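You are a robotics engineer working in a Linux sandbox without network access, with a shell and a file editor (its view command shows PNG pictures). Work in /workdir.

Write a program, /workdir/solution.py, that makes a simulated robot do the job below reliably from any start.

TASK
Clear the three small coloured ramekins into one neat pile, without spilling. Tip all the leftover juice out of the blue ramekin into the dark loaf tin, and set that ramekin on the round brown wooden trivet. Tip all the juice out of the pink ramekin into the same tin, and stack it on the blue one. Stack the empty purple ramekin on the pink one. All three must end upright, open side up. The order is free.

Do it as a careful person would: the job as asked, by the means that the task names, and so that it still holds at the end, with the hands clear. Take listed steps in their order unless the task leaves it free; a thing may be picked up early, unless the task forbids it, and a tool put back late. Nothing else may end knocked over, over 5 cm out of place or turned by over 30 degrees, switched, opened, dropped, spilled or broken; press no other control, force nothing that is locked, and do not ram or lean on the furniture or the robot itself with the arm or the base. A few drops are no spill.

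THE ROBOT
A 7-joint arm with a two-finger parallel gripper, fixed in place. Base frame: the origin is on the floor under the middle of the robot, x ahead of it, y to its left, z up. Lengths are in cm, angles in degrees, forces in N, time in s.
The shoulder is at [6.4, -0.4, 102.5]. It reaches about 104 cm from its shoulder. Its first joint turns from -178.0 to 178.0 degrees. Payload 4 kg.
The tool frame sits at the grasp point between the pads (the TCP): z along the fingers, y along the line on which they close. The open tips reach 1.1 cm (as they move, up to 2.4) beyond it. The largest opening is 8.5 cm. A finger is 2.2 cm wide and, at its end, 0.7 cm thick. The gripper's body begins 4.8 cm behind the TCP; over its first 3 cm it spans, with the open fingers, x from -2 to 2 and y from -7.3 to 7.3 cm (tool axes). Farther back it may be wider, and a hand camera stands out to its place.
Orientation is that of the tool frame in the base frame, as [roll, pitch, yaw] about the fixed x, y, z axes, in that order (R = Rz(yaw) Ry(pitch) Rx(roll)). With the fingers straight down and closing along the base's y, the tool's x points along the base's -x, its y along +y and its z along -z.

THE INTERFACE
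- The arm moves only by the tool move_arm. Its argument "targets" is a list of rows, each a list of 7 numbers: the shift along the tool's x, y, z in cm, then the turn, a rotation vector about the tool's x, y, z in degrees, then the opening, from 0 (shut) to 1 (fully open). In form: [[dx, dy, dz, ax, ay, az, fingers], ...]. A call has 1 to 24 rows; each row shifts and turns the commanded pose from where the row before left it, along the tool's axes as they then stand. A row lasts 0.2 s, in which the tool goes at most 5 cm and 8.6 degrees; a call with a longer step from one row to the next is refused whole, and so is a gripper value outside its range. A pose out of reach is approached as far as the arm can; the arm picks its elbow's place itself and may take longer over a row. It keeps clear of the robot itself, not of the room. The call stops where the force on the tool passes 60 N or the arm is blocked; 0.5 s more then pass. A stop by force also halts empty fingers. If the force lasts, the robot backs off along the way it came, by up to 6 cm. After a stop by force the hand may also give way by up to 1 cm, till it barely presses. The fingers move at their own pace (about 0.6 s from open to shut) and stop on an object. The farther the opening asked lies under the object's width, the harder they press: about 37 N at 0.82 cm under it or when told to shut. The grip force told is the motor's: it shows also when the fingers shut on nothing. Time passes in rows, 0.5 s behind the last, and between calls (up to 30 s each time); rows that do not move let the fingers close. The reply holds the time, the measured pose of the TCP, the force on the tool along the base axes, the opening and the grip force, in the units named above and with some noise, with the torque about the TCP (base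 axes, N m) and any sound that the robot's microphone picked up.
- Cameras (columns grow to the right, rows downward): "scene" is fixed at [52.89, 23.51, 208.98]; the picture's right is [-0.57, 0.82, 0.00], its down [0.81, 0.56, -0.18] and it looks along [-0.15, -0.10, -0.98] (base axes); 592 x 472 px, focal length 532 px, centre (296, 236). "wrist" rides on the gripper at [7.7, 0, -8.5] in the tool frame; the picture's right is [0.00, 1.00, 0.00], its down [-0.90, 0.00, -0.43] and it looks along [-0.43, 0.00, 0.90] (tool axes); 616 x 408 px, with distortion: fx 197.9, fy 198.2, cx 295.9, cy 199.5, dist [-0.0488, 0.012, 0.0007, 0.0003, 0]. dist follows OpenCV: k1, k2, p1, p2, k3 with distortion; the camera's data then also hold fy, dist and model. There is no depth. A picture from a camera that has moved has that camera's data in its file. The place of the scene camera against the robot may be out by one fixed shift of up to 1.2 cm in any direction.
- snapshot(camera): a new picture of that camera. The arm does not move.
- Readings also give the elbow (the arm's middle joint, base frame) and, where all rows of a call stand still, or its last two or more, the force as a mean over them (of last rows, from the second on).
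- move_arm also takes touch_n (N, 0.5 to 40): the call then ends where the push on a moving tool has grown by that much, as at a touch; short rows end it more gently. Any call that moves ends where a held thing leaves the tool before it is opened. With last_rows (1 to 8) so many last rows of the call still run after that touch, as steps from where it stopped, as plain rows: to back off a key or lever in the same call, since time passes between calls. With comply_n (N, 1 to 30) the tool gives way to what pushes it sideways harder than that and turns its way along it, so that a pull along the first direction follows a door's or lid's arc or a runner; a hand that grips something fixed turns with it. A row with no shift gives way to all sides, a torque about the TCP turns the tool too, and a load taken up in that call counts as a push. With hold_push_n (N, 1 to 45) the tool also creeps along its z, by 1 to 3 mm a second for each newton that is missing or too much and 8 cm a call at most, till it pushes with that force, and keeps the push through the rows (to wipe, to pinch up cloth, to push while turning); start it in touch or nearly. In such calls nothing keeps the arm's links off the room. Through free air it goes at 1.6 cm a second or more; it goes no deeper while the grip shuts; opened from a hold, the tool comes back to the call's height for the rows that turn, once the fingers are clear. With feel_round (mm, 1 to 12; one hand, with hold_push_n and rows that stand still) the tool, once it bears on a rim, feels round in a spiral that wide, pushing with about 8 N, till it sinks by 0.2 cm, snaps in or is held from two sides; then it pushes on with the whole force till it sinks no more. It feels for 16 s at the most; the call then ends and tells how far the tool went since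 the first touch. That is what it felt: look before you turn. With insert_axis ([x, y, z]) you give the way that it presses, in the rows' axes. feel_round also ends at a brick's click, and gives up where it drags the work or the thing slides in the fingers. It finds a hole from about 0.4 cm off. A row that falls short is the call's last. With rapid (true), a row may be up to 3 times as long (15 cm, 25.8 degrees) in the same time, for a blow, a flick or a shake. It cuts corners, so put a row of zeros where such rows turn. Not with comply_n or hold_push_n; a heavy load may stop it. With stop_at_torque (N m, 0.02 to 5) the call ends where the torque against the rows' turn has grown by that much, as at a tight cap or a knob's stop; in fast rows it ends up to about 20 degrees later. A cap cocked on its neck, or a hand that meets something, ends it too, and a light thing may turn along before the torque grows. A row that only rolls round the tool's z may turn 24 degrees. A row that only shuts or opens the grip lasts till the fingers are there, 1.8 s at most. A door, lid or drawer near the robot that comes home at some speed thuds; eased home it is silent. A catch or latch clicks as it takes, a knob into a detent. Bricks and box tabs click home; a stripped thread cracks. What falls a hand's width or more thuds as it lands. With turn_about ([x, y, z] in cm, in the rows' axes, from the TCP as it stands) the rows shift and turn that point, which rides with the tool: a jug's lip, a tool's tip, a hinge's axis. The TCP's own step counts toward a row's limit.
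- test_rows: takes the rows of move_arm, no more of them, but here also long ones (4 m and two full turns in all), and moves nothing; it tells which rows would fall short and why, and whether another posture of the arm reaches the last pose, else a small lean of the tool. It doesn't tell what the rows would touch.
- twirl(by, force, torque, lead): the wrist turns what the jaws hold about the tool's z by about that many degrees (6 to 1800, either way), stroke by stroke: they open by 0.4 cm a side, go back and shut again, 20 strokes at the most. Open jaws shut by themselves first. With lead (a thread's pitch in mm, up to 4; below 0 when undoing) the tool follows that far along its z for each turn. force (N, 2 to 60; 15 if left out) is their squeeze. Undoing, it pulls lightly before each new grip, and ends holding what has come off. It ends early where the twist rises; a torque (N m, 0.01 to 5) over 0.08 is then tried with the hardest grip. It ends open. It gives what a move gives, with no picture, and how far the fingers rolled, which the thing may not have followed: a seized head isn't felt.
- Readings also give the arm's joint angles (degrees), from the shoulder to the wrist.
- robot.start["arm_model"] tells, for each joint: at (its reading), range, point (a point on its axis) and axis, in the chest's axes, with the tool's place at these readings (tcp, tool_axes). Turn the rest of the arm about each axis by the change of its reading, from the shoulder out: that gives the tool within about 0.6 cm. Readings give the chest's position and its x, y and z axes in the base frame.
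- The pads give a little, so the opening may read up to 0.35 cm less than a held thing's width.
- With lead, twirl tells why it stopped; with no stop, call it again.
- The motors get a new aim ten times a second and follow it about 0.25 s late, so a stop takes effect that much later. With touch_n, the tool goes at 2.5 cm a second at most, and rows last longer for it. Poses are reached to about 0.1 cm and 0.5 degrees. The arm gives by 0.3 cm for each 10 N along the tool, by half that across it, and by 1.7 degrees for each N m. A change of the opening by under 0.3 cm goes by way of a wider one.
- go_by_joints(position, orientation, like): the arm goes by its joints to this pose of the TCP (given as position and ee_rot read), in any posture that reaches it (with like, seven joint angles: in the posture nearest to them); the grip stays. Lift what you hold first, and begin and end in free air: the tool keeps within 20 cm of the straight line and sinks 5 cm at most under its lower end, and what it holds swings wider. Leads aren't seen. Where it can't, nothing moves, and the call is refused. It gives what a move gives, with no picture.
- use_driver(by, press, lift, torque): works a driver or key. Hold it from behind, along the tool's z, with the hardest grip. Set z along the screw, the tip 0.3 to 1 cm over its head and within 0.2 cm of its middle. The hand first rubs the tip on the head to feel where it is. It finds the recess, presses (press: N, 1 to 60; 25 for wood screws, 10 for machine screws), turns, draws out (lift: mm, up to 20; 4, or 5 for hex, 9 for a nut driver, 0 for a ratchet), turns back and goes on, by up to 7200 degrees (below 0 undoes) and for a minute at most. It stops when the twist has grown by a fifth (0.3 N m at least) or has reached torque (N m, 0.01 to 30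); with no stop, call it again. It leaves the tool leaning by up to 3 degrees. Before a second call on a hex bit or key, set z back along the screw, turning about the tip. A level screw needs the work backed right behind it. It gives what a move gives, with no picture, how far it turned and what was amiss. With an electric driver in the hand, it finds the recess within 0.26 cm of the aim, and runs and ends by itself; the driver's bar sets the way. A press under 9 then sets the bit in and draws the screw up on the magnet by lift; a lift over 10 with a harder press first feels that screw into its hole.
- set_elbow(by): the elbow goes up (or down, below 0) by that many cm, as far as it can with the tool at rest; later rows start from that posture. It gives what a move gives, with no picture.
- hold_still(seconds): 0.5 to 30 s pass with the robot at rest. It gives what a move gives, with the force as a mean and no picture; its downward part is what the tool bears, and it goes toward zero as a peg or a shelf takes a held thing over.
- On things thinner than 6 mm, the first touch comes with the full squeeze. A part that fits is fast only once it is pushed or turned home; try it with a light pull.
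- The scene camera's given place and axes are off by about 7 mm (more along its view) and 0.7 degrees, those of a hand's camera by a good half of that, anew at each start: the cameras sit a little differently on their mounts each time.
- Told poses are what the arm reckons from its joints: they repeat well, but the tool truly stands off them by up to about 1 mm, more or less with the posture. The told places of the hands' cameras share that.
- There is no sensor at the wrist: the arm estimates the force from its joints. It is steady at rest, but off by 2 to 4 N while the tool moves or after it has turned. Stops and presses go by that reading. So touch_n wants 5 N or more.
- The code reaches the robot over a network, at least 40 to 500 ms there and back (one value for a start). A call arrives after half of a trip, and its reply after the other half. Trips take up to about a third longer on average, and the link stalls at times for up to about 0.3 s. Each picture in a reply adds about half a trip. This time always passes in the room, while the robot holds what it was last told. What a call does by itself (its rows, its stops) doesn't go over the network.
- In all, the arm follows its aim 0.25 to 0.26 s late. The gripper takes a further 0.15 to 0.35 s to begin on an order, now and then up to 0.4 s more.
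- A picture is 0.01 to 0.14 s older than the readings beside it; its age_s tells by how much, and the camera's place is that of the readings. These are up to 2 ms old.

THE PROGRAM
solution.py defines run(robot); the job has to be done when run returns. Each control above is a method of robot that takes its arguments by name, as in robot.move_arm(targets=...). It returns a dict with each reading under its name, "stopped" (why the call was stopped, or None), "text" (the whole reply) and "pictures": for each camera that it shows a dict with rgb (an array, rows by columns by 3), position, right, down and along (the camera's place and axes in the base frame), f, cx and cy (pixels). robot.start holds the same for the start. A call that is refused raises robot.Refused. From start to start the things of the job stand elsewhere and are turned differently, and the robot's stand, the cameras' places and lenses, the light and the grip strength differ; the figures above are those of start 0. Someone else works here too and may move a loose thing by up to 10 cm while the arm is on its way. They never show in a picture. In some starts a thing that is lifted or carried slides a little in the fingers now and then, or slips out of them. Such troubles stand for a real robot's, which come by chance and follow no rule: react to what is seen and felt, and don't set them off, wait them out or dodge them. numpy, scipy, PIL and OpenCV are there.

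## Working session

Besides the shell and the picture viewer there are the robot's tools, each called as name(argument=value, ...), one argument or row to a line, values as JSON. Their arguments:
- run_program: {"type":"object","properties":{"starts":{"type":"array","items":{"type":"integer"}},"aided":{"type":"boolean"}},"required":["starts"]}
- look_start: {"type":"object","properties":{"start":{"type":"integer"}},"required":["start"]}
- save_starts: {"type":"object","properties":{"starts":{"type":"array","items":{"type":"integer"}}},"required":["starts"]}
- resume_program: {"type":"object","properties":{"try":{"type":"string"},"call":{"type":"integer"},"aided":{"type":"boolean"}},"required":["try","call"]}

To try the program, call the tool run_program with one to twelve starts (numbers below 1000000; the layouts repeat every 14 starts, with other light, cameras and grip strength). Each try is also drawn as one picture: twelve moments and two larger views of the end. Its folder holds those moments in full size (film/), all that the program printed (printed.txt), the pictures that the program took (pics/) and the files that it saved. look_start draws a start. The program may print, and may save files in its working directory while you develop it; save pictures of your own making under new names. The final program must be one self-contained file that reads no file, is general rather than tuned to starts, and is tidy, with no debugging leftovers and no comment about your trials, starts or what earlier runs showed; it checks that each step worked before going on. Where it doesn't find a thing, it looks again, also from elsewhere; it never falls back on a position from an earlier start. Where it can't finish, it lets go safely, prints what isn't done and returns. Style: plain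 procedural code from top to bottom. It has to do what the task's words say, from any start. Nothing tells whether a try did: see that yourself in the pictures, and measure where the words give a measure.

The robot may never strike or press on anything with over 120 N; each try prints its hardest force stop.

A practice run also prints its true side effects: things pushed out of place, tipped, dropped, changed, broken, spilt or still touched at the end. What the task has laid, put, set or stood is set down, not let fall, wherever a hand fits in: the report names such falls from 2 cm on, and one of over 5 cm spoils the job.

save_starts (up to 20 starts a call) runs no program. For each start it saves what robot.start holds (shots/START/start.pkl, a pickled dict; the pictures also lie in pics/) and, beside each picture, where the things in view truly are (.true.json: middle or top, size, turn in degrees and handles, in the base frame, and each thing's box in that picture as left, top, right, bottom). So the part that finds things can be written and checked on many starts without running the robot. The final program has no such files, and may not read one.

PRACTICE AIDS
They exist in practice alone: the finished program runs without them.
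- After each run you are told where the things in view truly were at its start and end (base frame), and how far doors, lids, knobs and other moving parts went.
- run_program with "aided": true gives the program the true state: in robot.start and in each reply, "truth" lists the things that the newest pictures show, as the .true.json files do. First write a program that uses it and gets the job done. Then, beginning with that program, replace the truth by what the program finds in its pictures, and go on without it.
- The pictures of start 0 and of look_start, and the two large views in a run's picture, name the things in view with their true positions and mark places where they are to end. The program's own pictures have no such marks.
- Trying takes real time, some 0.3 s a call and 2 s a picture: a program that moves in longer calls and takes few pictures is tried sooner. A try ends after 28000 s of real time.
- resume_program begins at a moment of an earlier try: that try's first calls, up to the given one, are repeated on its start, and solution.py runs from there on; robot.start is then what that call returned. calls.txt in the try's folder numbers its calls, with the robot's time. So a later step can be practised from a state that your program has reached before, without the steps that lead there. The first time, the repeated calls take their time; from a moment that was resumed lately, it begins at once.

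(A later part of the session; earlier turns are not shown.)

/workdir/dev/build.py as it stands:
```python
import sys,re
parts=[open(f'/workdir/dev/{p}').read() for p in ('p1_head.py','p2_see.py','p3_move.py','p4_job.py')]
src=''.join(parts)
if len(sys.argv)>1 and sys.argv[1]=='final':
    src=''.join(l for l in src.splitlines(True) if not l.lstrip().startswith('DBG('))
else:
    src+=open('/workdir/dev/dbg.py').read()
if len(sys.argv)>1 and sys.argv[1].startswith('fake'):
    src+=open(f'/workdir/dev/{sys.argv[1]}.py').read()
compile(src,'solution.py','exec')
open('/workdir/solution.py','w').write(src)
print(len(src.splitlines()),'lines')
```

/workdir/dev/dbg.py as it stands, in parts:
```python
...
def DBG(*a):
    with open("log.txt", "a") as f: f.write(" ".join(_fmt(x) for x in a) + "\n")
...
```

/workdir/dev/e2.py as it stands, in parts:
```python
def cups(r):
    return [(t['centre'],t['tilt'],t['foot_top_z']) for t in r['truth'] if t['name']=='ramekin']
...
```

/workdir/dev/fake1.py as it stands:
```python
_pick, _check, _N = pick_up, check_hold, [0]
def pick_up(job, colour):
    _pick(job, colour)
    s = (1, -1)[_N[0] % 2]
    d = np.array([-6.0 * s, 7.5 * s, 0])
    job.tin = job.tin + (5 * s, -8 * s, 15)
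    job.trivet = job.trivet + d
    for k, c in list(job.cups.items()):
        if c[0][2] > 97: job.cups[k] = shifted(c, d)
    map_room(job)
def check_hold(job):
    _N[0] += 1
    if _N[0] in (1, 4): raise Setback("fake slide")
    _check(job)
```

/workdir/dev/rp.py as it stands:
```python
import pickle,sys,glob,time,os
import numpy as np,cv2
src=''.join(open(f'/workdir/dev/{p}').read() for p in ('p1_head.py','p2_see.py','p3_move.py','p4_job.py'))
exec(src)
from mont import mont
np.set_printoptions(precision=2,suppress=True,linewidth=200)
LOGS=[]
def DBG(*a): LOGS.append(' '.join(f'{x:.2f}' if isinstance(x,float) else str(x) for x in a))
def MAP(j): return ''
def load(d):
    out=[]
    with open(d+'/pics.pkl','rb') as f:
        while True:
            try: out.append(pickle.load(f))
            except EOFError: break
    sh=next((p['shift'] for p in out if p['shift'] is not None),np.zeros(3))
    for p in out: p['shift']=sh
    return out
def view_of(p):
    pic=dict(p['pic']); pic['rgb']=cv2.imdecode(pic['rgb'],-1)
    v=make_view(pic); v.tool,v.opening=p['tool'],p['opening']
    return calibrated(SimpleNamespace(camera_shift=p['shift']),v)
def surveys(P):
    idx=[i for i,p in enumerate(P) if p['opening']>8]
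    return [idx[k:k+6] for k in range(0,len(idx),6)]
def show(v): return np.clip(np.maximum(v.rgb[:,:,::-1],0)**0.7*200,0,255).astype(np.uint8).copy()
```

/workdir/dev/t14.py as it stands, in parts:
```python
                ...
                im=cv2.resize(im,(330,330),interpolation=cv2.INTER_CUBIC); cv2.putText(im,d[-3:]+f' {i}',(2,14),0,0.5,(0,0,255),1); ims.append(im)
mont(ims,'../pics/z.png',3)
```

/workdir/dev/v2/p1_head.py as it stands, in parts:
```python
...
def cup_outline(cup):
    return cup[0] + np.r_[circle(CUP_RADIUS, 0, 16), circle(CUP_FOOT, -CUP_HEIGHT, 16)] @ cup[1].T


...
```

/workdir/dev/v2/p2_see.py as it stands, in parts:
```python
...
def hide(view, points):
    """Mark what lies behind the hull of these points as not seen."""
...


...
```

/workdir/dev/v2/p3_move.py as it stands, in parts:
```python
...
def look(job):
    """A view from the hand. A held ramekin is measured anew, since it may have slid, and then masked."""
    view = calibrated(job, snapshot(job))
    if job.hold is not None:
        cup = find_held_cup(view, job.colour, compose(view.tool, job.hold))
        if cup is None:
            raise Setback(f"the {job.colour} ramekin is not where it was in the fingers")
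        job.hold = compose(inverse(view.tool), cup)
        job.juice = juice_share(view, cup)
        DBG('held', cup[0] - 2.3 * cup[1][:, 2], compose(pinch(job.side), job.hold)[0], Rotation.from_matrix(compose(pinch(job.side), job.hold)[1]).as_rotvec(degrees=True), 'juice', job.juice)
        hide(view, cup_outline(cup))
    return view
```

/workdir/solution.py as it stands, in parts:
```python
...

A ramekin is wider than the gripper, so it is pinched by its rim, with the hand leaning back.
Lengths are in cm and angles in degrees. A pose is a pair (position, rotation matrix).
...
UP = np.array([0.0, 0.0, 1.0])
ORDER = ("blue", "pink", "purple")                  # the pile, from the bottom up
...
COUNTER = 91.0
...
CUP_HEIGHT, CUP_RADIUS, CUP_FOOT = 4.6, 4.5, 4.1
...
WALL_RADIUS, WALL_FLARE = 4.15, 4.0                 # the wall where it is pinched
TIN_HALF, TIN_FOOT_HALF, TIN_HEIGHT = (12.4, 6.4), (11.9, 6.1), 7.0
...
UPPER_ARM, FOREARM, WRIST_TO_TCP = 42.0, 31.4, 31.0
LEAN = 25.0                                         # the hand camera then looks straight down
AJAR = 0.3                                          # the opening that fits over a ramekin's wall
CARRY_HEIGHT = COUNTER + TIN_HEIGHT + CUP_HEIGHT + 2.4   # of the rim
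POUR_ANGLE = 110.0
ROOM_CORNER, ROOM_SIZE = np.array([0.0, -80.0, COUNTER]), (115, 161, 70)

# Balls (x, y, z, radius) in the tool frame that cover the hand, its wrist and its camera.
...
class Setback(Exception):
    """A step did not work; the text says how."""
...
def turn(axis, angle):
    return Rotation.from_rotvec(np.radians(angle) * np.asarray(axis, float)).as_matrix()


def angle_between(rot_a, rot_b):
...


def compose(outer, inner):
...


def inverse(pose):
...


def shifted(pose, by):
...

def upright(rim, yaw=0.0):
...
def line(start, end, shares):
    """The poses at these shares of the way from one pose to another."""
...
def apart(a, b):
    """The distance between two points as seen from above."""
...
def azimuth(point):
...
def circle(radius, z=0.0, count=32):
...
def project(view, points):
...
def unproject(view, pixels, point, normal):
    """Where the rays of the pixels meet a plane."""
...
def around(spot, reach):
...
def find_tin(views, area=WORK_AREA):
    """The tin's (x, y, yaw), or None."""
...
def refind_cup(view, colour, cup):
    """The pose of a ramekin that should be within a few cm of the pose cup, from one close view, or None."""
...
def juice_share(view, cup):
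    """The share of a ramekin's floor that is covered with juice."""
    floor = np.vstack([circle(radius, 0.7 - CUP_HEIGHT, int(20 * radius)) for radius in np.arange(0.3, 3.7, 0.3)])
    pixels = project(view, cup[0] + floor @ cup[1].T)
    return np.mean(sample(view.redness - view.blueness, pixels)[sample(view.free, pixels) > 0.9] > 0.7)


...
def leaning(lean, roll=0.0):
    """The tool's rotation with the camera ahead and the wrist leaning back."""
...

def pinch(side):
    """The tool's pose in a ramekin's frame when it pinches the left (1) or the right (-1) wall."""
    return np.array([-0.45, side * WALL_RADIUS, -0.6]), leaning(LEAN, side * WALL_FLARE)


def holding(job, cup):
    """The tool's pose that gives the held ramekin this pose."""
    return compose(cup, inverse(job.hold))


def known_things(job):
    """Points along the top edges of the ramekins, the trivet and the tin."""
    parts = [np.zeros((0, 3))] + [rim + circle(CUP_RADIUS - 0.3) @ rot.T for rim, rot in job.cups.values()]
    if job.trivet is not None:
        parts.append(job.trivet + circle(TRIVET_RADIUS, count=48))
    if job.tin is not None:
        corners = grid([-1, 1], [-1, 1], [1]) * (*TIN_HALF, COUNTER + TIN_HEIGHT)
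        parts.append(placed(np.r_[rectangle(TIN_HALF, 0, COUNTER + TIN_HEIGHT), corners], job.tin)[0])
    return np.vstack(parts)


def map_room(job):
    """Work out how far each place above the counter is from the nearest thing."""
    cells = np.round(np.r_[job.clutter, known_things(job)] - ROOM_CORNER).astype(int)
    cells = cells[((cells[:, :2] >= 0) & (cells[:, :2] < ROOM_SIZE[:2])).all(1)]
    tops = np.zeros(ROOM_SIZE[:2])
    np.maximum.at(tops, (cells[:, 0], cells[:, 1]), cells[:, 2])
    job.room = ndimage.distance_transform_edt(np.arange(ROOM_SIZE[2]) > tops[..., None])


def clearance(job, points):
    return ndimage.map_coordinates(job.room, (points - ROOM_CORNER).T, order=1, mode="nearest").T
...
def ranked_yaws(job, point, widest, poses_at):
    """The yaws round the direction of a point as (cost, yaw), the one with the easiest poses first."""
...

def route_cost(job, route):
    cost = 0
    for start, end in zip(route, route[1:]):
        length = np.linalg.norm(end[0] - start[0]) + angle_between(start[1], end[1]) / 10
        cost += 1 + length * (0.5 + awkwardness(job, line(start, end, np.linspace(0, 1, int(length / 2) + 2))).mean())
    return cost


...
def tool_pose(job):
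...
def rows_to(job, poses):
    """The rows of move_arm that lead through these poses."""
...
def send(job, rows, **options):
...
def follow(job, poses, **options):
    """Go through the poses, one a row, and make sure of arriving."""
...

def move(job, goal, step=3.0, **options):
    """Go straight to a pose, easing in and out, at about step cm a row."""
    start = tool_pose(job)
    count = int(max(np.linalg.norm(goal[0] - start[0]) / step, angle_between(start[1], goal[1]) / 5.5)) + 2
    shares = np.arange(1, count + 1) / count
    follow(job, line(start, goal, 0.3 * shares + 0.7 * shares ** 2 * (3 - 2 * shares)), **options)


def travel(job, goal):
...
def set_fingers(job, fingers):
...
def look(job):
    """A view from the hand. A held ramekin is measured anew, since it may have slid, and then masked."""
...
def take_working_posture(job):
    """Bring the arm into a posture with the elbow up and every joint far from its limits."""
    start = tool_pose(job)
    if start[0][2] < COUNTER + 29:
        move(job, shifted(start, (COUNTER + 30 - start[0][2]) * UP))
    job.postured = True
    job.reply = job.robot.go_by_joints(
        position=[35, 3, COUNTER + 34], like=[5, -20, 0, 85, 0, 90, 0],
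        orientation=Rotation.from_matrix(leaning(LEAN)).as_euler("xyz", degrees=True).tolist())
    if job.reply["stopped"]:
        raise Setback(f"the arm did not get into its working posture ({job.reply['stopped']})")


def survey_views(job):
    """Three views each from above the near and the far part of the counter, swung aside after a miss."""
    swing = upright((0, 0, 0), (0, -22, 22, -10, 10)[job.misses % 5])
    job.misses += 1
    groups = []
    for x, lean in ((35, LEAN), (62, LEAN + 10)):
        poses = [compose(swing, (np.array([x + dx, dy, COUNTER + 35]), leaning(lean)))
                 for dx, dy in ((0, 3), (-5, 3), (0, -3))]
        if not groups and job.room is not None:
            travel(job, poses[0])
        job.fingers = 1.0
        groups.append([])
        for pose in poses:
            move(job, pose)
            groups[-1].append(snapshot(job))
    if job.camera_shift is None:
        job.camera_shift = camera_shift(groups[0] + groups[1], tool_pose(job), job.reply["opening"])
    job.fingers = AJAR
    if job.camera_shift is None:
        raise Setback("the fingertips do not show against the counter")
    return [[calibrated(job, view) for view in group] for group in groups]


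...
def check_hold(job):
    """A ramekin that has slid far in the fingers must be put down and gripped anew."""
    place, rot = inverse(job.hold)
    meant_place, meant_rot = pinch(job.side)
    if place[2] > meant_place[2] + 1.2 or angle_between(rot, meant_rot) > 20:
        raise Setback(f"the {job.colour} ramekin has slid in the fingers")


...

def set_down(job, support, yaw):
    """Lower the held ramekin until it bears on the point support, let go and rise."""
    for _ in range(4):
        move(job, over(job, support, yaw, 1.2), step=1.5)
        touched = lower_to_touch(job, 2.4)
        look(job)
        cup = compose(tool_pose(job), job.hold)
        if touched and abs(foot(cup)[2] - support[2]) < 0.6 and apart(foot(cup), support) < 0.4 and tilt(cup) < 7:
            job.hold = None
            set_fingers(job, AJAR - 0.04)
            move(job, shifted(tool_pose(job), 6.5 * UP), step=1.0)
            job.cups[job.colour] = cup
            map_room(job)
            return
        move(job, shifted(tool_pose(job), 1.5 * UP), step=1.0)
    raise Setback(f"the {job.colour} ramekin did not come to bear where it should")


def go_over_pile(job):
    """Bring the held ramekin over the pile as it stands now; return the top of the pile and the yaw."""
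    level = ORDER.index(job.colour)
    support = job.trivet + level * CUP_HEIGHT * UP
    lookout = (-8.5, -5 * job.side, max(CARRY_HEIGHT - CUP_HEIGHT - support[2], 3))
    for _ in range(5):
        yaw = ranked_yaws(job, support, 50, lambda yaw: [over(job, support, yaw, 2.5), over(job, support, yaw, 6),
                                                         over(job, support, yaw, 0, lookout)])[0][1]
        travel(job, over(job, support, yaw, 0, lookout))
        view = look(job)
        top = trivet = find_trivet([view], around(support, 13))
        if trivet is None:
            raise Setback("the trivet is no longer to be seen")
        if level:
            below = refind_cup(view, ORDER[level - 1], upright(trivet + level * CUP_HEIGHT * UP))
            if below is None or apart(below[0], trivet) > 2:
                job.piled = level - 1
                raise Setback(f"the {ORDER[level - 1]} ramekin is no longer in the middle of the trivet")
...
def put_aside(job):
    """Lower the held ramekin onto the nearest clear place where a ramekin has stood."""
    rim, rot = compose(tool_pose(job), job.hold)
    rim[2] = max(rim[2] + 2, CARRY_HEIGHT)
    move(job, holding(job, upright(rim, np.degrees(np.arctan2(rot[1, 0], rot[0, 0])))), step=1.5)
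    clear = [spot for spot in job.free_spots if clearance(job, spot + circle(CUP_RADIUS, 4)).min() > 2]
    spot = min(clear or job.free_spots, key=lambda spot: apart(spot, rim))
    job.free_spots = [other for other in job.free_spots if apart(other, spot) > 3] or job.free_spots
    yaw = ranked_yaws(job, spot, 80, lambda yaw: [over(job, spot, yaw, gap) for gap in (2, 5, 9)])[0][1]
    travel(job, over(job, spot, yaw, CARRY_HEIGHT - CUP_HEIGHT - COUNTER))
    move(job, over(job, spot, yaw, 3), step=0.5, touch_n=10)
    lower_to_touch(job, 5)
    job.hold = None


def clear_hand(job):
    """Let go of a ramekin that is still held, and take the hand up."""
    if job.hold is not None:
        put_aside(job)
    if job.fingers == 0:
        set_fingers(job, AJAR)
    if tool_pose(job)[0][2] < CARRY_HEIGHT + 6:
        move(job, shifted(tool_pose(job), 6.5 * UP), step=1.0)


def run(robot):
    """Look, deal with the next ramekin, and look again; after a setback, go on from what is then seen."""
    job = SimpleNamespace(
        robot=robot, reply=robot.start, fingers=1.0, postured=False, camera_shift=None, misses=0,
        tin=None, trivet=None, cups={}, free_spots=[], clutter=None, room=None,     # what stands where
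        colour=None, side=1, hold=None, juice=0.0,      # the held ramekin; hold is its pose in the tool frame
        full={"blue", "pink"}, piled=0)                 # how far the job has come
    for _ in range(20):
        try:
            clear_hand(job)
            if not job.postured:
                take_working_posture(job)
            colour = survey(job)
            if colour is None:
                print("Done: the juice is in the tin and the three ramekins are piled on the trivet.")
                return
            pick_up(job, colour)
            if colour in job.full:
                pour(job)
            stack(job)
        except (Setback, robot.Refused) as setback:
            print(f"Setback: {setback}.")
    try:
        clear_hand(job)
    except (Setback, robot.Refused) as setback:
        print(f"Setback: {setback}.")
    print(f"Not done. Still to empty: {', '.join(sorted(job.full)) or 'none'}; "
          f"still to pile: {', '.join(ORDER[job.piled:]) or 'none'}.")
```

```bash
cd /workdir; python3 - <<'E'
import re
def sub(path, old, new):
    s=open(path).read(); assert s.count(old)==1,(path,old,s.count(old)); open(path,'w').write(s.replace(old,new))
H,S,M,J=(f'dev/{p}.py' for p in ('p1_head','p2_see','p3_move','p4_job'))
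sub(H,"so it is pinched by its rim, with the hand leaning back.","so it is pinched by its wall, with one finger inside.")
sub(H,'''LEAN = 25.0                                         # the hand camera then looks straight down
''','''SURVEY_LEAN = 25.0                                  # the hand camera then looks straight down
PINCH_LEANS = (0, 6, 12, 18, 25)                    # straight pads hold best, a leaning hand reaches farther
''')
sub(M,'''def pinch(side):
    """The tool's pose in a ramekin's frame when it pinches the left (1) or the right (-1) wall."""
    return np.array([-0.45, side * WALL_RADIUS, -0.6]), leaning(LEAN, side * WALL_FLARE)
''','''def pinch(side, lean):
    """The tool's pose in a ramekin's frame when it pinches the left (1) or the right (-1) wall, just over the floor."""
    return np.array([-0.018 * lean, side * WALL_RADIUS, 0.02 * lean - 1.1]), leaning(lean, side * WALL_FLARE)


def gripping(job, cup, yaw, gap=0.0):
    """The tool's pose gap above the chosen pinch of a ramekin."""
    return compose(compose(cup, upright(gap * UP, yaw)), pinch(job.side, job.lean))
''')
sub(M,'''    return compose(cup, inverse(job.hold))
''','''    return compose(cup, inverse(job.hold))


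def over(job, support, yaw, gap=0.0):
    """The tool's pose with the held ramekin upright and its foot gap above the point support."""
    return holding(job, upright(support + (CUP_HEIGHT + gap) * UP, yaw))


def lookout(job, top, yaw, gap):
    """The tool's pose from which the camera sees past the held ramekin to the point top."""
    gap = max(gap, CARRY_HEIGHT - CUP_HEIGHT - top[2])
    return over(job, top + turn(UP, yaw) @ (-5, -9 * job.side, 0), yaw, gap)


def pouring(job, yaw, angles):
    """The tool's poses with the ramekin tipped away from the fingers, its lip over the middle of the tin."""
    poses = []
    for angle in angles:
        rot = turn(UP, yaw) @ turn((job.side, 0, 0), angle)
        height = COUNTER + TIN_HEIGHT + 1.8 + max(CUP_HEIGHT * np.cos(np.radians(angle)), 0.35 * (angle - 97), 0)
        lip = np.array([job.tin[0], job.tin[1], height])
        poses.append(holding(job, (lip + job.side * CUP_RADIUS * rot[:, 1], rot)))
    return poses
''')
sub(M,'''def route_cost(job, route):''','''def pouring_yaws(job):
    return ranked_yaws(job, job.tin, 50, lambda yaw: pouring(job, yaw, POUR_SWEEP))


def stacking_yaws(job, support):
    return ranked_yaws(job, support, 60, lambda yaw: [over(job, support, yaw, 2.5), over(job, support, yaw, 6.5),
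                                                      lookout(job, support, yaw, 3)])


def choose_pinch(job, colour, cup):
    """The side, lean and yaw of the straightest pinch that leaves room at the ramekin, the tin and the pile."""
    choices = []
    for side in (1, -1):
        for lean in PINCH_LEANS:
            plan = SimpleNamespace(room=job.room, tin=job.tin, side=side, lean=lean, hold=None)
            cost, yaw = ranked_yaws(plan, cup[0], 80,
                                    lambda yaw: [gripping(plan, cup, yaw, gap) for gap in (0, 3, 6, 10)])[0]
            plan.hold = inverse(pinch(side, lean))
            cost += stacking_yaws(plan, job.trivet + ORDER.index(colour) * CUP_HEIGHT * UP)[0][0]
            cost += pouring_yaws(plan)[0][0] if colour in job.full else 0
            choices.append((cost + 0.6 * lean - 0.5 * side, side, lean, yaw))
    DBG('grip', colour, *min(choices)[1:], min(choices)[0] - 0.6 * min(choices)[2], np.array([c[0] for c in choices]))
    return min(choices)[1:]


def route_cost(job, route):''')
s=open(M).read().replace("compose(pinch(job.side), job.hold)","compose(pinch(job.side, job.lean), job.hold)"); open(M,'w').write(s)
sub(H,"POUR_ANGLE = 110.0\n","POUR_ANGLE = 110.0\nPOUR_SWEEP = np.linspace(0, POUR_ANGLE, 9)\n")
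sub(S,'''    """The share of a ramekin's floor that is covered with juice."""''','''    """The share of a ramekin's floor, as far as it shows, that is covered with juice."""''')
sub(S,'''    pixels = project(view, cup[0] + floor @ cup[1].T)
''','''    pixels = project(view, cup[0] + floor @ cup[1].T)
    pixels = pixels[np.linalg.norm(unproject(view, pixels, cup[0], cup[1][:, 2]) - cup[0], axis=1) < WALL_RADIUS - 0.3]
''')
s=open(J).read()
s=s.replace("leaning(LEAN)","leaning(SURVEY_LEAN)").replace("((35, LEAN), (62, LEAN + 10))","((35, SURVEY_LEAN), (62, SURVEY_LEAN + 10))").replace("= pinch(job.side)","= pinch(job.side, job.lean)")
open(J,'w').write(s)
a=s.index("def pick_up("); b=s.index("def set_down(")
s=s[:a]+'''def pick_up(job, colour):
    """Pinch a ramekin's wall and lift it."""
    cup = job.cups.pop(colour)
    job.piled = min(job.piled, ORDER.index(colour))
    map_room(job)
    job.side, job.lean, yaw = choose_pinch(job, colour, cup)
    travel(job, gripping(job, cup, yaw, 6.5))
    seen = refind_cup(look(job), colour, cup)
    if seen is None or apart(seen[0], cup[0]) > 1.5:
        raise Setback(f"the {colour} ramekin is no longer where it was")
    cup = seen
    move(job, gripping(job, cup, yaw, 4.6))
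    move(job, gripping(job, cup, yaw), step=0.5, touch_n=10)
    seen = refind_cup(look(job), colour, cup)
    if seen is None or apart(seen[0], cup[0]) > 0.6:
        raise Setback(f"the wall of the {colour} ramekin is not between the fingers")
    set_fingers(job, 0.0)
    if not 0.35 < job.reply["opening"] < 1.3:
        raise Setback(f"the fingers did not close on the wall of the {colour} ramekin")
    job.colour = colour
    job.hold = compose(inverse(tool_pose(job)), compose(cup, upright((0, 0, 0), yaw)))
    move(job, shifted(tool_pose(job), max(CARRY_HEIGHT - cup[0][2], 3) * UP), step=1.5)
    look(job)
    check_hold(job)


def go_over_tin(job):
    """Bring the held ramekin over the tin as it stands now; return the yaw to pour with."""
    for _ in range(4):
        travel(job, lookout(job, np.array([job.tin[0], job.tin[1], COUNTER + TIN_HEIGHT]), azimuth(job.tin), 6))
        tin = find_tin([look(job)], around(job.tin, 13))
        check_hold(job)
        if tin is None:
            raise Setback("the tin is no longer to be seen")
        job.tin = tin
        map_room(job)
        DBG('pouryaw', np.array(pouring_yaws(job)).ravel())
        for _, yaw in pouring_yaws(job):
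            if "every row" in job.robot.test_rows(targets=rows_to(job, pouring(job, yaw, POUR_SWEEP)))["text"]:
                break
        else:
            raise Setback("the arm cannot tip the ramekin over the tin")
        travel(job, pouring(job, yaw, [0])[0])
        again = find_tin([look(job)], around(tin, 13))
        check_hold(job)
        if again is not None and apart(again, tin) < 2:
            return yaw
    raise Setback("the tin does not show under the ramekin")


def pour(job):
    """Tip the held ramekin slowly over the tin, pausing half way, and let it drain until its floor is bare."""
    angles = np.r_[np.arange(0, 30, 5), np.linspace(30, POUR_ANGLE, 30)]
    for _ in range(3):
        yaw = go_over_tin(job)
        follow(job, pouring(job, yaw, angles[:18]))
        follow(job, pouring(job, yaw, angles[18:]))
        send(job, [[0, 0, 0, 0, 0, 0, job.fingers]] * 12)
        follow(job, pouring(job, yaw, np.linspace(POUR_ANGLE, 0, 20)[1:]))
        look(job)
        if job.juice < 0.06:
            job.full.discard(job.colour)
            check_hold(job)
            return
    raise Setback(f"juice stays in the {job.colour} ramekin")


'''+s[b:]
open(J,'w').write(s)
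sub(J,'''    lookout = (-8.5, -5 * job.side, max(CARRY_HEIGHT - CUP_HEIGHT - support[2], 3))
    for _ in range(5):
        yaw = ranked_yaws(job, support, 50, lambda yaw: [over(job, support, yaw, 2.5), over(job, support, yaw, 6),
                                                         over(job, support, yaw, 0, lookout)])[0][1]
        travel(job, over(job, support, yaw, 0, lookout))
''','''    for _ in range(5):
        yaw = stacking_yaws(job, support)[0][1]
        travel(job, lookout(job, support, yaw, 3))
''')
sub(J,'''    """Lower the held ramekin onto the nearest clear place where a ramekin has stood."""
    rim, rot = compose(tool_pose(job), job.hold)
    rim[2] = max(rim[2] + 2, CARRY_HEIGHT)
    move(job, holding(job, upright(rim, np.degrees(np.arctan2(rot[1, 0], rot[0, 0])))), step=1.5)
    clear = [spot for spot in job.free_spots if clearance(job, spot + circle(CUP_RADIUS, 4)).min() > 2]
    spot = min(clear or job.free_spots, key=lambda spot: apart(spot, rim))
    job.free_spots = [other for other in job.free_spots if apart(other, spot) > 3] or job.free_spots
    yaw = ranked_yaws(job, spot, 80, lambda yaw: [over(job, spot, yaw, gap) for gap in (2, 5, 9)])[0][1]
    DBG('aside', spot, yaw)
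''','''    """Lower the held ramekin onto a clear place nearby where a ramekin has stood."""
    def easiest(spot):
        return ranked_yaws(job, spot, 80, lambda yaw: [over(job, spot, yaw, gap) for gap in (2, 5, 9)])[0]

    rim, rot = compose(tool_pose(job), job.hold)
    rim[2] = max(rim[2] + 2, CARRY_HEIGHT)
    raised = holding(job, upright(rim, np.degrees(np.arctan2(rot[1, 0], rot[0, 0]))))
    send(job, rows_to(job, eased(tool_pose(job), raised, 1.5)[:24]))
    clear = [spot for spot in job.free_spots if clearance(job, spot + circle(CUP_RADIUS, 4)).min() > 2]
    spot = min(clear or job.free_spots, key=lambda spot: apart(spot, rim) + easiest(spot)[0])
    job.free_spots = [other for other in job.free_spots if apart(other, spot) > 3] or job.free_spots
    yaw = easiest(spot)[1]
    DBG('aside', spot, yaw)
''')
sub(M,'''def move(job, goal, step=3.0, **options):
    """Go straight to a pose, easing in and out, at about step cm a row."""
    start = tool_pose(job)
    count = int(max(np.linalg.norm(goal[0] - start[0]) / step, angle_between(start[1], goal[1]) / 5.5)) + 2
    shares = np.arange(1, count + 1) / count
    follow(job, line(start, goal, 0.3 * shares + 0.7 * shares ** 2 * (3 - 2 * shares)), **options)
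''','''def eased(start, goal, step):
    """The poses straight from one pose to another, easing in and out, about step cm apart."""
    count = int(max(np.linalg.norm(goal[0] - start[0]) / step, angle_between(start[1], goal[1]) / 5.5)) + 2
    shares = np.arange(1, count + 1) / count
    return line(start, goal, 0.3 * shares + 0.7 * shares ** 2 * (3 - 2 * shares))


def move(job, goal, step=3.0, **options):
    follow(job, eased(tool_pose(job), goal, step), **options)
''')
sub(J,'''    if job.fingers == 0:
        set_fingers(job, AJAR)
    if tool_pose(job)[0][2] < CARRY_HEIGHT + 6:
        move(job, shifted(tool_pose(job), 6.5 * UP), step=1.0)
''','''    if job.fingers == 0 or tool_pose(job)[0][2] < CARRY_HEIGHT:
        set_fingers(job, max(job.fingers, AJAR))
        move(job, shifted(tool_pose(job), 6.5 * UP), step=1.0)
''')
sub(J,'''        colour=None, side=1, hold=None, juice=0.0,      # the held ramekin; hold is its pose in the tool frame
        full={"blue", "pink"}, piled=0)                 # how far the job has come''','''        colour=None, side=1, lean=0, hold=None, juice=0.0,      # the held ramekin; hold is its pose in the tool frame
        full={"blue", "pink"}, piled=0)                         # how far the job has come''')
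E
python3 dev/build.py; grep -n "LEAN" solution.py; cat dev/fake1.py dev/fake2.py
```

```text
965 lines
32:SURVEY_LEAN = 25.0                                  # the hand camera then looks straight down
33:PINCH_LEANS = (0, 6, 12, 18, 25)                    # straight pads hold best, a leaning hand reaches farther
517:        for lean in PINCH_LEANS:
646:        orientation=Rotation.from_matrix(leaning(SURVEY_LEAN)).as_euler("xyz", degrees=True).tolist())
656:    for x, lean in ((35, SURVEY_LEAN), (62, SURVEY_LEAN + 10)):

_pick, _check, _N = pick_up, check_hold, [0]
def pick_up(job, colour):
    _pick(job, colour)
    s = (1, -1)[_N[0] % 2]
    d = np.array([-6.0 * s, 7.5 * s, 0])
    job.tin = job.tin + (5 * s, -8 * s, 15)
    job.trivet = job.trivet + d
    for k, c in list(job.cups.items()):
        if c[0][2] > 97: job.cups[k] = shifted(c, d)
    map_room(job)
def check_hold(job):
    _N[0] += 1
    if _N[0] in (1, 4): raise Setback("fake slide")
    _check(job)

def pour(job):
    global POUR_ANGLE
    yaw = go_over_tin(job)
    plan = ((110, 2.4), (110, 15), (125, 3), (125, 15)) if job.colour == "blue" else ((125, 2.4), (125, 15), (135, 5))
    for top, hold in plan:
        angles = np.r_[np.arange(0, 30, 5), np.linspace(30, top, 36)]
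        follow(job, [pouring_pose(job, yaw, angle) for angle in angles[:18]])
        follow(job, [pouring_pose(job, yaw, angle) for angle in angles[18:]])
        job.reply = job.robot.hold_still(seconds=hold)
        follow(job, [pouring_pose(job, yaw, angle) for angle in np.linspace(top, 0, 24)[1:]])
        look(job)
        DBG('EXP', top, hold)
    job.full.discard(job.colour)
```

run_program(
  starts=[55,116,113,119,48,51],
  aided=true,
)

```text
start 55: the program ran to its end; ended at 337 s after 137 calls; force stops 0; side effects: none; picture: runs/016_start55/film.png
truly, at the start (base frame, cm): ramekin middle [75.8, 1.3, 93.3], turned 32.0 degrees; loaf tin middle [54.6, 18.7, 94.5], turned -90.0 degrees; wood slice trivet top [58.0, -32.0, 92.8], turned -90.0 degrees; ramekin middle [53.6, -0.9, 93.3], turned 92.0 degrees; ramekin middle [45.8, -13.2, 93.3], turned 58.0 degrees
truly, at the end (base frame, cm): ramekin middle [58.2, -32.4, 95.1], turned -8.0 degrees; loaf tin middle [54.6, 18.7, 94.5], turned -90.0 degrees; ramekin middle [58.3, -32.3, 99.7], turned 0.0 degrees; ramekin middle [58.3, -32.5, 104.3], turned 84.0 degrees; lid middle [75.3, -13.5, 114.1], turned -152.0 degrees; orange bottle cap middle [79.3, 12.3, 108.5], turned 178.0 degrees; cream carton middle [75.3, -13.5, 102.6], turned -152.0 degrees; orange bottle cap middle [84.0, 18.3, 108.5], turned -128.0 degrees; small milk bottle middle [79.3, 12.3, 100.0], turned 178.0 degrees; small milk bottle middle [84.0, 18.3, 100.0], turned -128.0 degrees; wood slice trivet middle [58.0, -32.0, 91.9], turned -90.0 degrees
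truly, parts that move: blender speed dial turns from 0 (shut) to 170 (open) degrees: 0 at the start, 0 to 0 on the way, 0 at the end
Done: the juice is in the tin and the three ramekins are piled on the trivet.

start 116: the program ran to its end; ended at 474 s after 176 calls; force stops 0; side effects: none; picture: runs/016_start116/film.png
truly, at the start (base frame, cm): ramekin middle [69.4, -7.1, 93.3], turned -86.0 degrees; loaf tin middle [66.0, 32.7, 94.5], turned 162.0 degrees; wood slice trivet top [63.0, -27.0, 92.8], turned -90.0 degrees; ramekin middle [47.9, 9.6, 93.3], turned -154.0 degrees; ramekin middle [52.6, -7.9, 93.3], turned 174.0 degrees
truly, at the end (base frame, cm): ramekin middle [63.1, -27.3, 95.1], turned -109.0 degrees; loaf tin middle [66.0, 32.7, 94.5], turned 162.0 degrees; ramekin middle [63.0, -27.4, 99.7], turned -178.0 degrees; ramekin middle [63.1, -27.4, 104.3], turned -171.0 degrees; lid middle [80.3, -8.5, 114.1], turned -152.0 degrees; cream carton middle [80.3, -8.5, 102.6], turned -152.0 degrees; orange bottle cap middle [84.3, 17.3, 108.5], turned 178.0 degrees; small milk bottle middle [84.3, 17.3, 100.0], turned 178.0 degrees; orange bottle cap middle [89.0, 23.4, 108.5], turned -128.0 degrees; wood slice trivet middle [63.0, -27.0, 91.9], turned -90.0 degrees
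truly, parts that move: blender speed dial turns from 0 (shut) to 170 (open) degrees: 0 at the start, 0 to 0 on the way, 0 at the end
Setback: the arm cannot tip the ramekin over the tin.
Done: the juice is in the tin and the three ramekins are piled on the trivet.

start 113: the program ran to its end; ended at 341 s after 135 calls; force stops 0; side effects: none; picture: runs/016_start113/film.png
truly, at the start (base frame, cm): ramekin middle [71.0, 0.5, 93.3], turned -169.0 degrees; loaf tin middle [64.0, 20.0, 94.5], turned 16.0 degrees; wood slice trivet top [63.0, -32.0, 92.8], turned -90.0 degrees; ramekin middle [52.2, 3.7, 93.3], turned -88.0 degrees; ramekin middle [57.7, -15.3, 93.3], turned 107.0 degrees
truly, at the end (base frame, cm): ramekin middle [63.0, -32.3, 95.1], turned 166.0 degrees; loaf tin middle [64.0, 20.0, 94.5], turned 16.0 degrees; ramekin middle [63.1, -32.3, 99.7], turned -160.0 degrees; ramekin middle [63.0, -32.2, 104.3], turned 125.0 degrees; lid middle [80.3, -13.5, 114.1], turned -152.0 degrees; cream carton middle [80.3, -13.5, 102.6], turned -152.0 degrees; orange bottle cap middle [84.3, 12.3, 108.5], turned 178.0 degrees; orange bottle cap middle [89.0, 18.3, 108.5], turned -128.0 degrees; small milk bottle middle [84.3, 12.3, 100.0], turned 178.0 degrees; small milk bottle middle [89.0, 18.3, 100.0], turned -128.0 degrees; wood slice trivet middle [63.0, -32.0, 91.9], turned -90.0 degrees
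truly, parts that move: blender speed dial turns from 0 (shut) to 170 (open) degrees: 0 at the start, 0 to 0 on the way, 0 at the end
Done: the juice is in the tin and the three ramekins are piled on the trivet.

start 119: the program ran to its end; ended at 376 s after 150 calls; force stops 0; side effects: none; picture: runs/016_start119/film.png
truly, at the start (base frame, cm): ramekin middle [70.4, -4.9, 93.3], turned 166.0 degrees; loaf tin middle [44.9, 21.7, 94.5], turned 161.0 degrees; wood slice trivet top [53.0, -37.0, 92.8], turned -90.0 degrees; ramekin middle [43.5, -14.6, 93.3], turned 9.0 degrees; ramekin middle [38.2, -33.9, 93.3], turned -105.0 degrees; wood slice trivet middle [53.0, -37.0, 91.9], turned -90.0 degrees; lid middle [70.3, -18.5, 114.1], turned -152.0 degrees
truly, at the end (base frame, cm): ramekin middle [53.0, -37.3, 95.1], turned 58.0 degrees; loaf tin middle [44.9, 21.7, 94.5], turned 161.0 degrees; wood slice trivet top [53.0, -37.0, 92.8], turned -90.0 degrees; ramekin middle [53.0, -37.4, 99.7], turned 10.0 degrees; ramekin middle [52.8, -37.6, 104.3], turned -64.0 degrees; lid middle [70.3, -18.5, 114.1], turned -152.0 degrees; orange bottle cap middle [74.3, 7.3, 108.5], turned 178.0 degrees; orange bottle cap middle [79.0, 13.3, 108.5], turned -128.0 degrees; cream carton middle [70.3, -18.5, 102.6], turned -152.0 degrees; small milk bottle middle [74.3, 7.3, 100.0], turned 178.0 degrees; small milk bottle middle [79.0, 13.3, 100.0], turned -128.0 degrees; orange bottle cap middle [85.8, 12.1, 94.1], turned -165.0 degrees
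truly, parts that move: blender speed dial turns from 0 (shut) to 170 (open) degrees: 0 at the start, 0 to 0 on the way, 0 at the end
Setback: the purple ramekin is no longer where it was.
Done: the juice is in the tin and the three ramekins are piled on the trivet.

start 48: the program ran to its end; ended at 313 s after 133 calls; force stops 0; side effects: none; picture: runs/016_start48/film.png
truly, at the start (base frame, cm): ramekin middle [68.2, -1.5, 93.3], turned 177.0 degrees; loaf tin middle [52.7, 17.5, 94.5], turned -13.0 degrees; wood slice trivet top [63.0, -32.0, 92.8], turned -90.0 degrees; ramekin middle [51.7, 0.4, 93.3], turned -151.0 degrees; ramekin middle [68.4, -15.5, 93.3], turned 63.0 degrees
truly, at the end (base frame, cm): ramekin middle [63.1, -32.4, 95.1], turned -178.0 degrees; loaf tin middle [52.7, 17.5, 94.5], turned -13.0 degrees; ramekin middle [63.0, -32.5, 99.7], turned -154.0 degrees; ramekin middle [63.1, -32.6, 104.3], turned 31.0 degrees; lid middle [80.3, -13.5, 114.1], turned -152.0 degrees; cream carton middle [80.3, -13.5, 102.6], turned -152.0 degrees; orange bottle cap middle [84.3, 12.3, 108.5], turned 178.0 degrees; orange bottle cap middle [89.0, 18.3, 108.5], turned -128.0 degrees; small milk bottle middle [84.3, 12.3, 100.0], turned 178.0 degrees; small milk bottle middle [89.0, 18.3, 100.0], turned -128.0 degrees; wood slice trivet middle [63.0, -32.0, 91.9], turned -90.0 degrees
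truly, parts that move: blender speed dial turns from 0 (shut) to 170 (open) degrees: 0 at the start, 0 to 0 on the way, 0 at the end
Done: the juice is in the tin and the three ramekins are piled on the trivet.

start 51: the program ran to its end; ended at 301 s after 139 calls; force stops 0; side effects: none; picture: runs/016_start51/film.png
truly, at the start (base frame, cm): ramekin middle [73.2, 0.2, 93.3], turned 93.0 degrees; loaf tin middle [43.8, 25.0, 94.5], turned -153.0 degrees; wood slice trivet top [53.0, -32.0, 92.8], turned -90.0 degrees; ramekin middle [47.4, 6.3, 93.3], turned 90.0 degrees; ramekin middle [40.7, -17.1, 93.3], turned -92.0 degrees; lid middle [70.3, -13.5, 114.1], turned -152.0 degrees; wood slice trivet middle [53.0, -32.0, 91.9], turned -90.0 degrees; cream carton middle [70.3, -13.5, 102.6], turned -152.0 degrees
truly, at the end (base frame, cm): ramekin middle [53.2, -32.3, 95.1], turned 37.0 degrees; loaf tin middle [43.8, 25.0, 94.5], turned -153.0 degrees; ramekin middle [53.4, -32.4, 99.7], turned 47.0 degrees; ramekin middle [53.5, -32.6, 104.3], turned -80.0 degrees; lid middle [70.3, -13.5, 114.1], turned -152.0 degrees; orange bottle cap middle [74.3, 12.3, 108.5], turned 178.0 degrees; cream carton middle [70.3, -13.5, 102.6], turned -152.0 degrees; orange bottle cap middle [79.0, 18.3, 108.5], turned -128.0 degrees; small milk bottle middle [74.3, 12.3, 100.0], turned 178.0 degrees; small milk bottle middle [79.0, 18.3, 100.0], turned -128.0 degrees; blender speed dial middle [89.1, -27.4, 101.2], turned to 0.0 degrees (shut 0.0, open 170.0); orange bottle cap middle [85.8, 17.1, 94.1], turned -165.0 degrees
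truly, parts that move: blender speed dial turns from 0 (shut) to 170 (open) degrees: 0 at the start, 0 to 0 on the way, 0 at the end
Done: the juice is in the tin and the three ramekins are piled on the trivet.
```

```bash
cd /workdir; cat > dev/st.py <<'E'
import sys,re,glob,numpy as np
np.set_printoptions(precision=2,suppress=True,linewidth=200)
num=lambda s:[float(x) for x in re.findall(r'-?\d+\.?\d*',s)]
for d in sorted(glob.glob('runs/'+sys.argv[1]+'*'),key=lambda d:int(d.split('start')[1])):
    try: L=open(d+'/log.txt').read().splitlines()
    except: continue
    q=np.array([num(re.search(r'q=\[[^\]]*\]',l)[0]) for l in L if l.startswith('sent')])
    el=min(num(re.search(r'el=\d+',l)[0])[0] for l in L if l.startswith('sent'))
    out=[];prev=None;col=''
    for l in L:
        if l.startswith('grip'):
            prev=None;col=l.split()[1]; v=num(l); out.append(f'|{col[:2]}{v[0]:+.0f} L{v[1]:.0f} y{v[2]:.0f} c{v[3]:.1f}')
        if l.startswith('pouryaw'): out.append('p%.1f'%num(l)[0])
        if l.startswith('held'):
            v=np.array(num(l)); h=v[3:9]
            if prev is not None and (np.abs(h-prev)[:3].max()>0.3 or np.abs(h-prev)[3:].max()>5): out.append(f'slide{np.abs(h-prev)[:3].max():.1f}/{np.abs(h-prev)[3:].max():.0f}')
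            if prev is None and abs(h[2])>0.35: out.append(f'first{h[2]:.1f}')
            prev=h
        if l.startswith('foot') and (not 'True' in l or np.abs(num(l)[:3]).max()>0.25): out.append('foot'+str(num(l)[:3]))
        if l.startswith('SETB'): out.append('SB:'+l[8:][-28:])
        if l.startswith('route') and num(l)[1]>70: out.append('route%.0f'%num(l)[1])
    tin=min(num(l)[3] for l in L if l.startswith('tin')); tv=min(num(l)[2] for l in L if l.startswith('trivet'))
    print(d[5:],'el',el,'|q|',np.abs(q).max(0).astype(int),'q4min',q[:,3].min(),'q6min',q[:,5].min(),'tin',tin,'tv',tv,*out)
E
python3 dev/st.py 016; grep -n -B8 -A14 SETBACK runs/016_start116/log.txt | grep -v "fit\|gap" | sed 's/  */ /g' | cut -c1-220; grep -h "^held\|^foot\|^stacked" runs/016_start48/log.txt | sed 's/  */ /g'
```

```text
016_start48 el 129.0 |q| [ 39  51  29 115  89 110  66] q4min 16.0 q6min 52.0 tin 0.67 tv 0.77 |bl+1 L6 y-1 c2.4 p0.6 slide0.7/5 route141 |pi+1 L6 y11 c3.5 p0.7 slide0.5/3 route93 |pu+1 L12 y26 c2.8 first0.4
016_start51 el 133.0 |q| [ 45  43  24 126  90 101  75] q4min 43.0 q6min 56.0 tin 0.76 tv 0.65 |bl+1 L12 y20 c3.6 p0.5 |pi+1 L0 y9 c3.4 slide0.6/3 p0.7 slide0.4/3 slide0.4/2 p0.8 slide0.5/3 |pu+1 L0 y-26 c2.6 slide0.3/2 foot[0.06, -0.05, 0.26]
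016_start55 el 130.0 |q| [ 74  49  25 107  85 101  59] q4min 35.0 q6min 59.0 tin 0.85 tv 0.6 |bl+1 L12 y11 c13.4 p0.5 foot[0.13, 0.04, 0.27] |pi-1 L0 y29 c5.1 p0.7 |pu+1 L0 y-18 c5.6
016_start113 el 125.0 |q| [ 67  59  35  97  83 101  46] q4min 28.0 q6min 50.0 tin 0.76 tv 0.7 |bl+1 L6 y21 c4.0 p1.1 slide0.3/1 foot[0.08, -0.02, 0.57] |pi-1 L6 y5 c4.3 p0.5 foot[0.03, -0.05, 0.27] |pu+1 L12 y-16 c2.0
016_start116 el 110.0 |q| [ 46  80  44 110  64 105  42] q4min 23.0 q6min 43.0 tin 0.8 tv 0.67 |bl+1 L18 y4 c1.1 p0.6 foot[0.05, 0.03, 0.35] |pi+1 L12 y13 c3.6 p69.7 SB:tip the ramekin over the tin |pi+1 L12 y13 c3.9 p12.2 route86 |pu+1 L6 y-10 c3.3
016_start119 el 132.0 |q| [ 42  46  24 127  88 106  78] q4min 30.0 q6min 58.0 tin 0.71 tv 0.64 |bl+1 L0 y76 c6.2 p0.9 slide0.4/1 |pi+1 L0 y-21 c3.5 p0.8 |pu+1 L0 y-46 c4.0 SB:in is no longer where it was |pu+1 L0 y-35 c3.6 slide0.4/2
251-held [ 65.6 22.13 105.92] [-0.39 -0.12 -0.19] [-0.65 -9.11 0.52] juice 0.98
252-tin [ 65.5 32.25 161. ] 1.00 [1. 1. 0.87 0.84]
253-pouryaw [ 69.73 18.46 88.99 8.46 114.15 28.46 118.44 -1.54 152.28 -11.54 187.37 -21.54 377.67 38.46 883.52 48.46 1453.86 58.46 2114.77 68.46 2757.9 78.46]
254:SETBACK the arm cannot tip the ramekin over the tin
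255-sent 3 {} t=210.0 p=[63.49, 25.83, 109.59] op=0.66 F=[-0.8, -0.7, -2.4] q=[26, 48, -1, 23, 4, 105, 4] el=130 
256-aside [48. 9.6 90.95] 12.88
257-route 74.21 67.92 [ 63.49 25.83 109.59 55.49 25.83 109.59 47.15 13.79 104.31]
259-sent 4 {} t=212.6 p=[55.45, 25.8, 109.62] op=0.66 F=[-1.1, 0.9, -3.3] q=[28, 33, -2, 52, 5, 92, -1] el=138 
261-sent 7 {} t=215.1 p=[47.12, 13.77, 104.41] op=0.66 F=[-2.0, 0.3, -2.6] q=[22, 16, 2, 88, 3, 73, -9] el=143 
263-sent 15 {touch_n: 10} t=219.3 p=[47.15, 13.81, 97.86] op=0.66 F=[0.5, -0.2, -3.6] q=[22, 19, 1, 96, 4, 62, -10] el=142 
264-sent 21 {touch_n: 6} t=223.2 p=[47.16, 13.86, 95.01] op=0.66 F=[1.2, 0.8, 0.4] q=[22, 21, 1, 99, 4, 58, -10] el=142 STOP stopped in row 14: the force on the tool changed by as much as was asked; the commanded pose no
265-sent 2 {} t=225.2 p=[47.09, 13.81, 95.01] op=2.57 F=[0.1, 0.7, 1.5] q=[22, 21, 1, 99, 4, 58, -10] el=142 
267-sent 8 {} t=227.9 p=[47.14, 13.76, 101.57] op=2.57 F=[0.4, 0.0, 2.1] q=[22, 17, 1, 92, 4, 69, -9] el=143 
268-route 16.95 16.95 [ 47.14 13.76 101.57 35. 3. 126. ]
held [ 68.29 -1.47 102.73] [ 0.09 0.12 -0.03] [-1.34 0.2 -0.22] juice 0.97
held [ 51.37 6.99 106.4 ] [0.22 0.12 0.13] [-1.11 0.02 -0.19] juice 0.98
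held [ 53.62 21.51 102.09] [0.2 0.05 0.22] [-1.16 -0.06 -0.16] juice 0.97
held [ 53.49 21.57 101.42] [-0.1 -0.09 -0.49] [-0.77 -5.36 -0.03] juice 0.00
held [ 58.18 -40.74 102.91] [-0.06 0.06 -0.35] [-0.05 -5.62 -0.07] juice 0.00
held [ 62.99 -32.41 98.08] [-0.09 0.02 -0.35] [-0.3 -4.61 -0.08] juice 0.00
held [ 62.99 -32.49 95.23] [-0.1 -0.04 -0.37] [-0.48 -4.35 -0.15] juice 0.00
foot True [-0.02 -0.1 0.13] 0.45
stacked [ 0.05 -0.06 4.61]
held [ 51.69 0.33 102.65] [-0.1 -0.05 -0.03] [-1.07 -1.6 0.18] juice 0.98
held [ 51.32 6.81 106.26] [-0.11 -0.07 -0.05] [-1.25 -1.67 0.16] juice 0.98
held [ 53.6 21.62 102.26] [-0.11 0.04 0.07] [-0.87 -1.77 0.12] juice 0.98
held [ 53.52 21.58 102.01] [-0.16 0.02 -0.07] [-1.11 -2.65 0.19] juice 0.00
held [ 58.23 -40.65 102.46] [-0.09 0.05 -0.57] [ 0.25 -5.53 0.24] juice 0.00
held [ 63.1 -32.38 102.6 ] [-0.07 -0.03 -0.62] [-0.03 -5.6 0.23] juice 0.00
held [ 63.01 -32.58 99.66] [-0.1 -0.12 -0.74] [-0.59 -5.79 0.35] juice 0.00
foot True [-0.05 -0.19 -0.04] 0.80
stacked [-0.05 -0.04 4.6 ]
held [ 68.63 -15.25 103.15] [0.3 0.19 0.44] [-0.12 0.86 0.07] juice 0.00
held [ 56.4 -39.64 107.15] [0.21 0.14 0.3 ] [-1.48 0.13 0.25] juice 0.00
held [ 63. -32.41 107.36] [0.2 0.13 0.32] [-0.97 0.05 0.23] juice 0.00
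held [ 63.17 -32.56 104.37] [0.26 0.09 0.26] [-1.34 -0.01 0.24] juice 0.00
foot True [ 0.16 -0.13 0.07] 0.82
stacked [ 0.15 -0.12 4.6 ]
```

```bash
cd /workdir/dev; cat > t17.py <<'E'
from rp import *
d=sys.argv[1]; P=load(d)
idx=[i for i,p in enumerate(P) if p['opening']<8][:int(sys.argv[2]) if len(sys.argv)>2 else 12]
ims=[]
for i in idx:
    v=view_of(P[i]); im=show(v)
    if P[i]['hold'] is not None: hide(v,cup_outline(compose(v.tool,P[i]['hold'])))
    cs,_=cv2.findContours((v.free<0.5).astype(np.uint8),cv2.RETR_LIST,cv2.CHAIN_APPROX_NONE); cv2.drawContours(im,cs,-1,(0,255,0),1)
    cv2.putText(im,str(i),(5,25),0,0.9,(0,0,255),2); ims.append(cv2.resize(im,None,fx=.62,fy=.62,interpolation=cv2.INTER_AREA))
while len(ims)%4: ims.append(ims[0]*0)
cv2.imwrite('../pics/z.png',np.vstack([np.hstack(ims[k:k+4]) for k in range(0,len(ims),4)]))
E
python3 t17.py ../runs/016_start48 20
```

```text
(no output)
```

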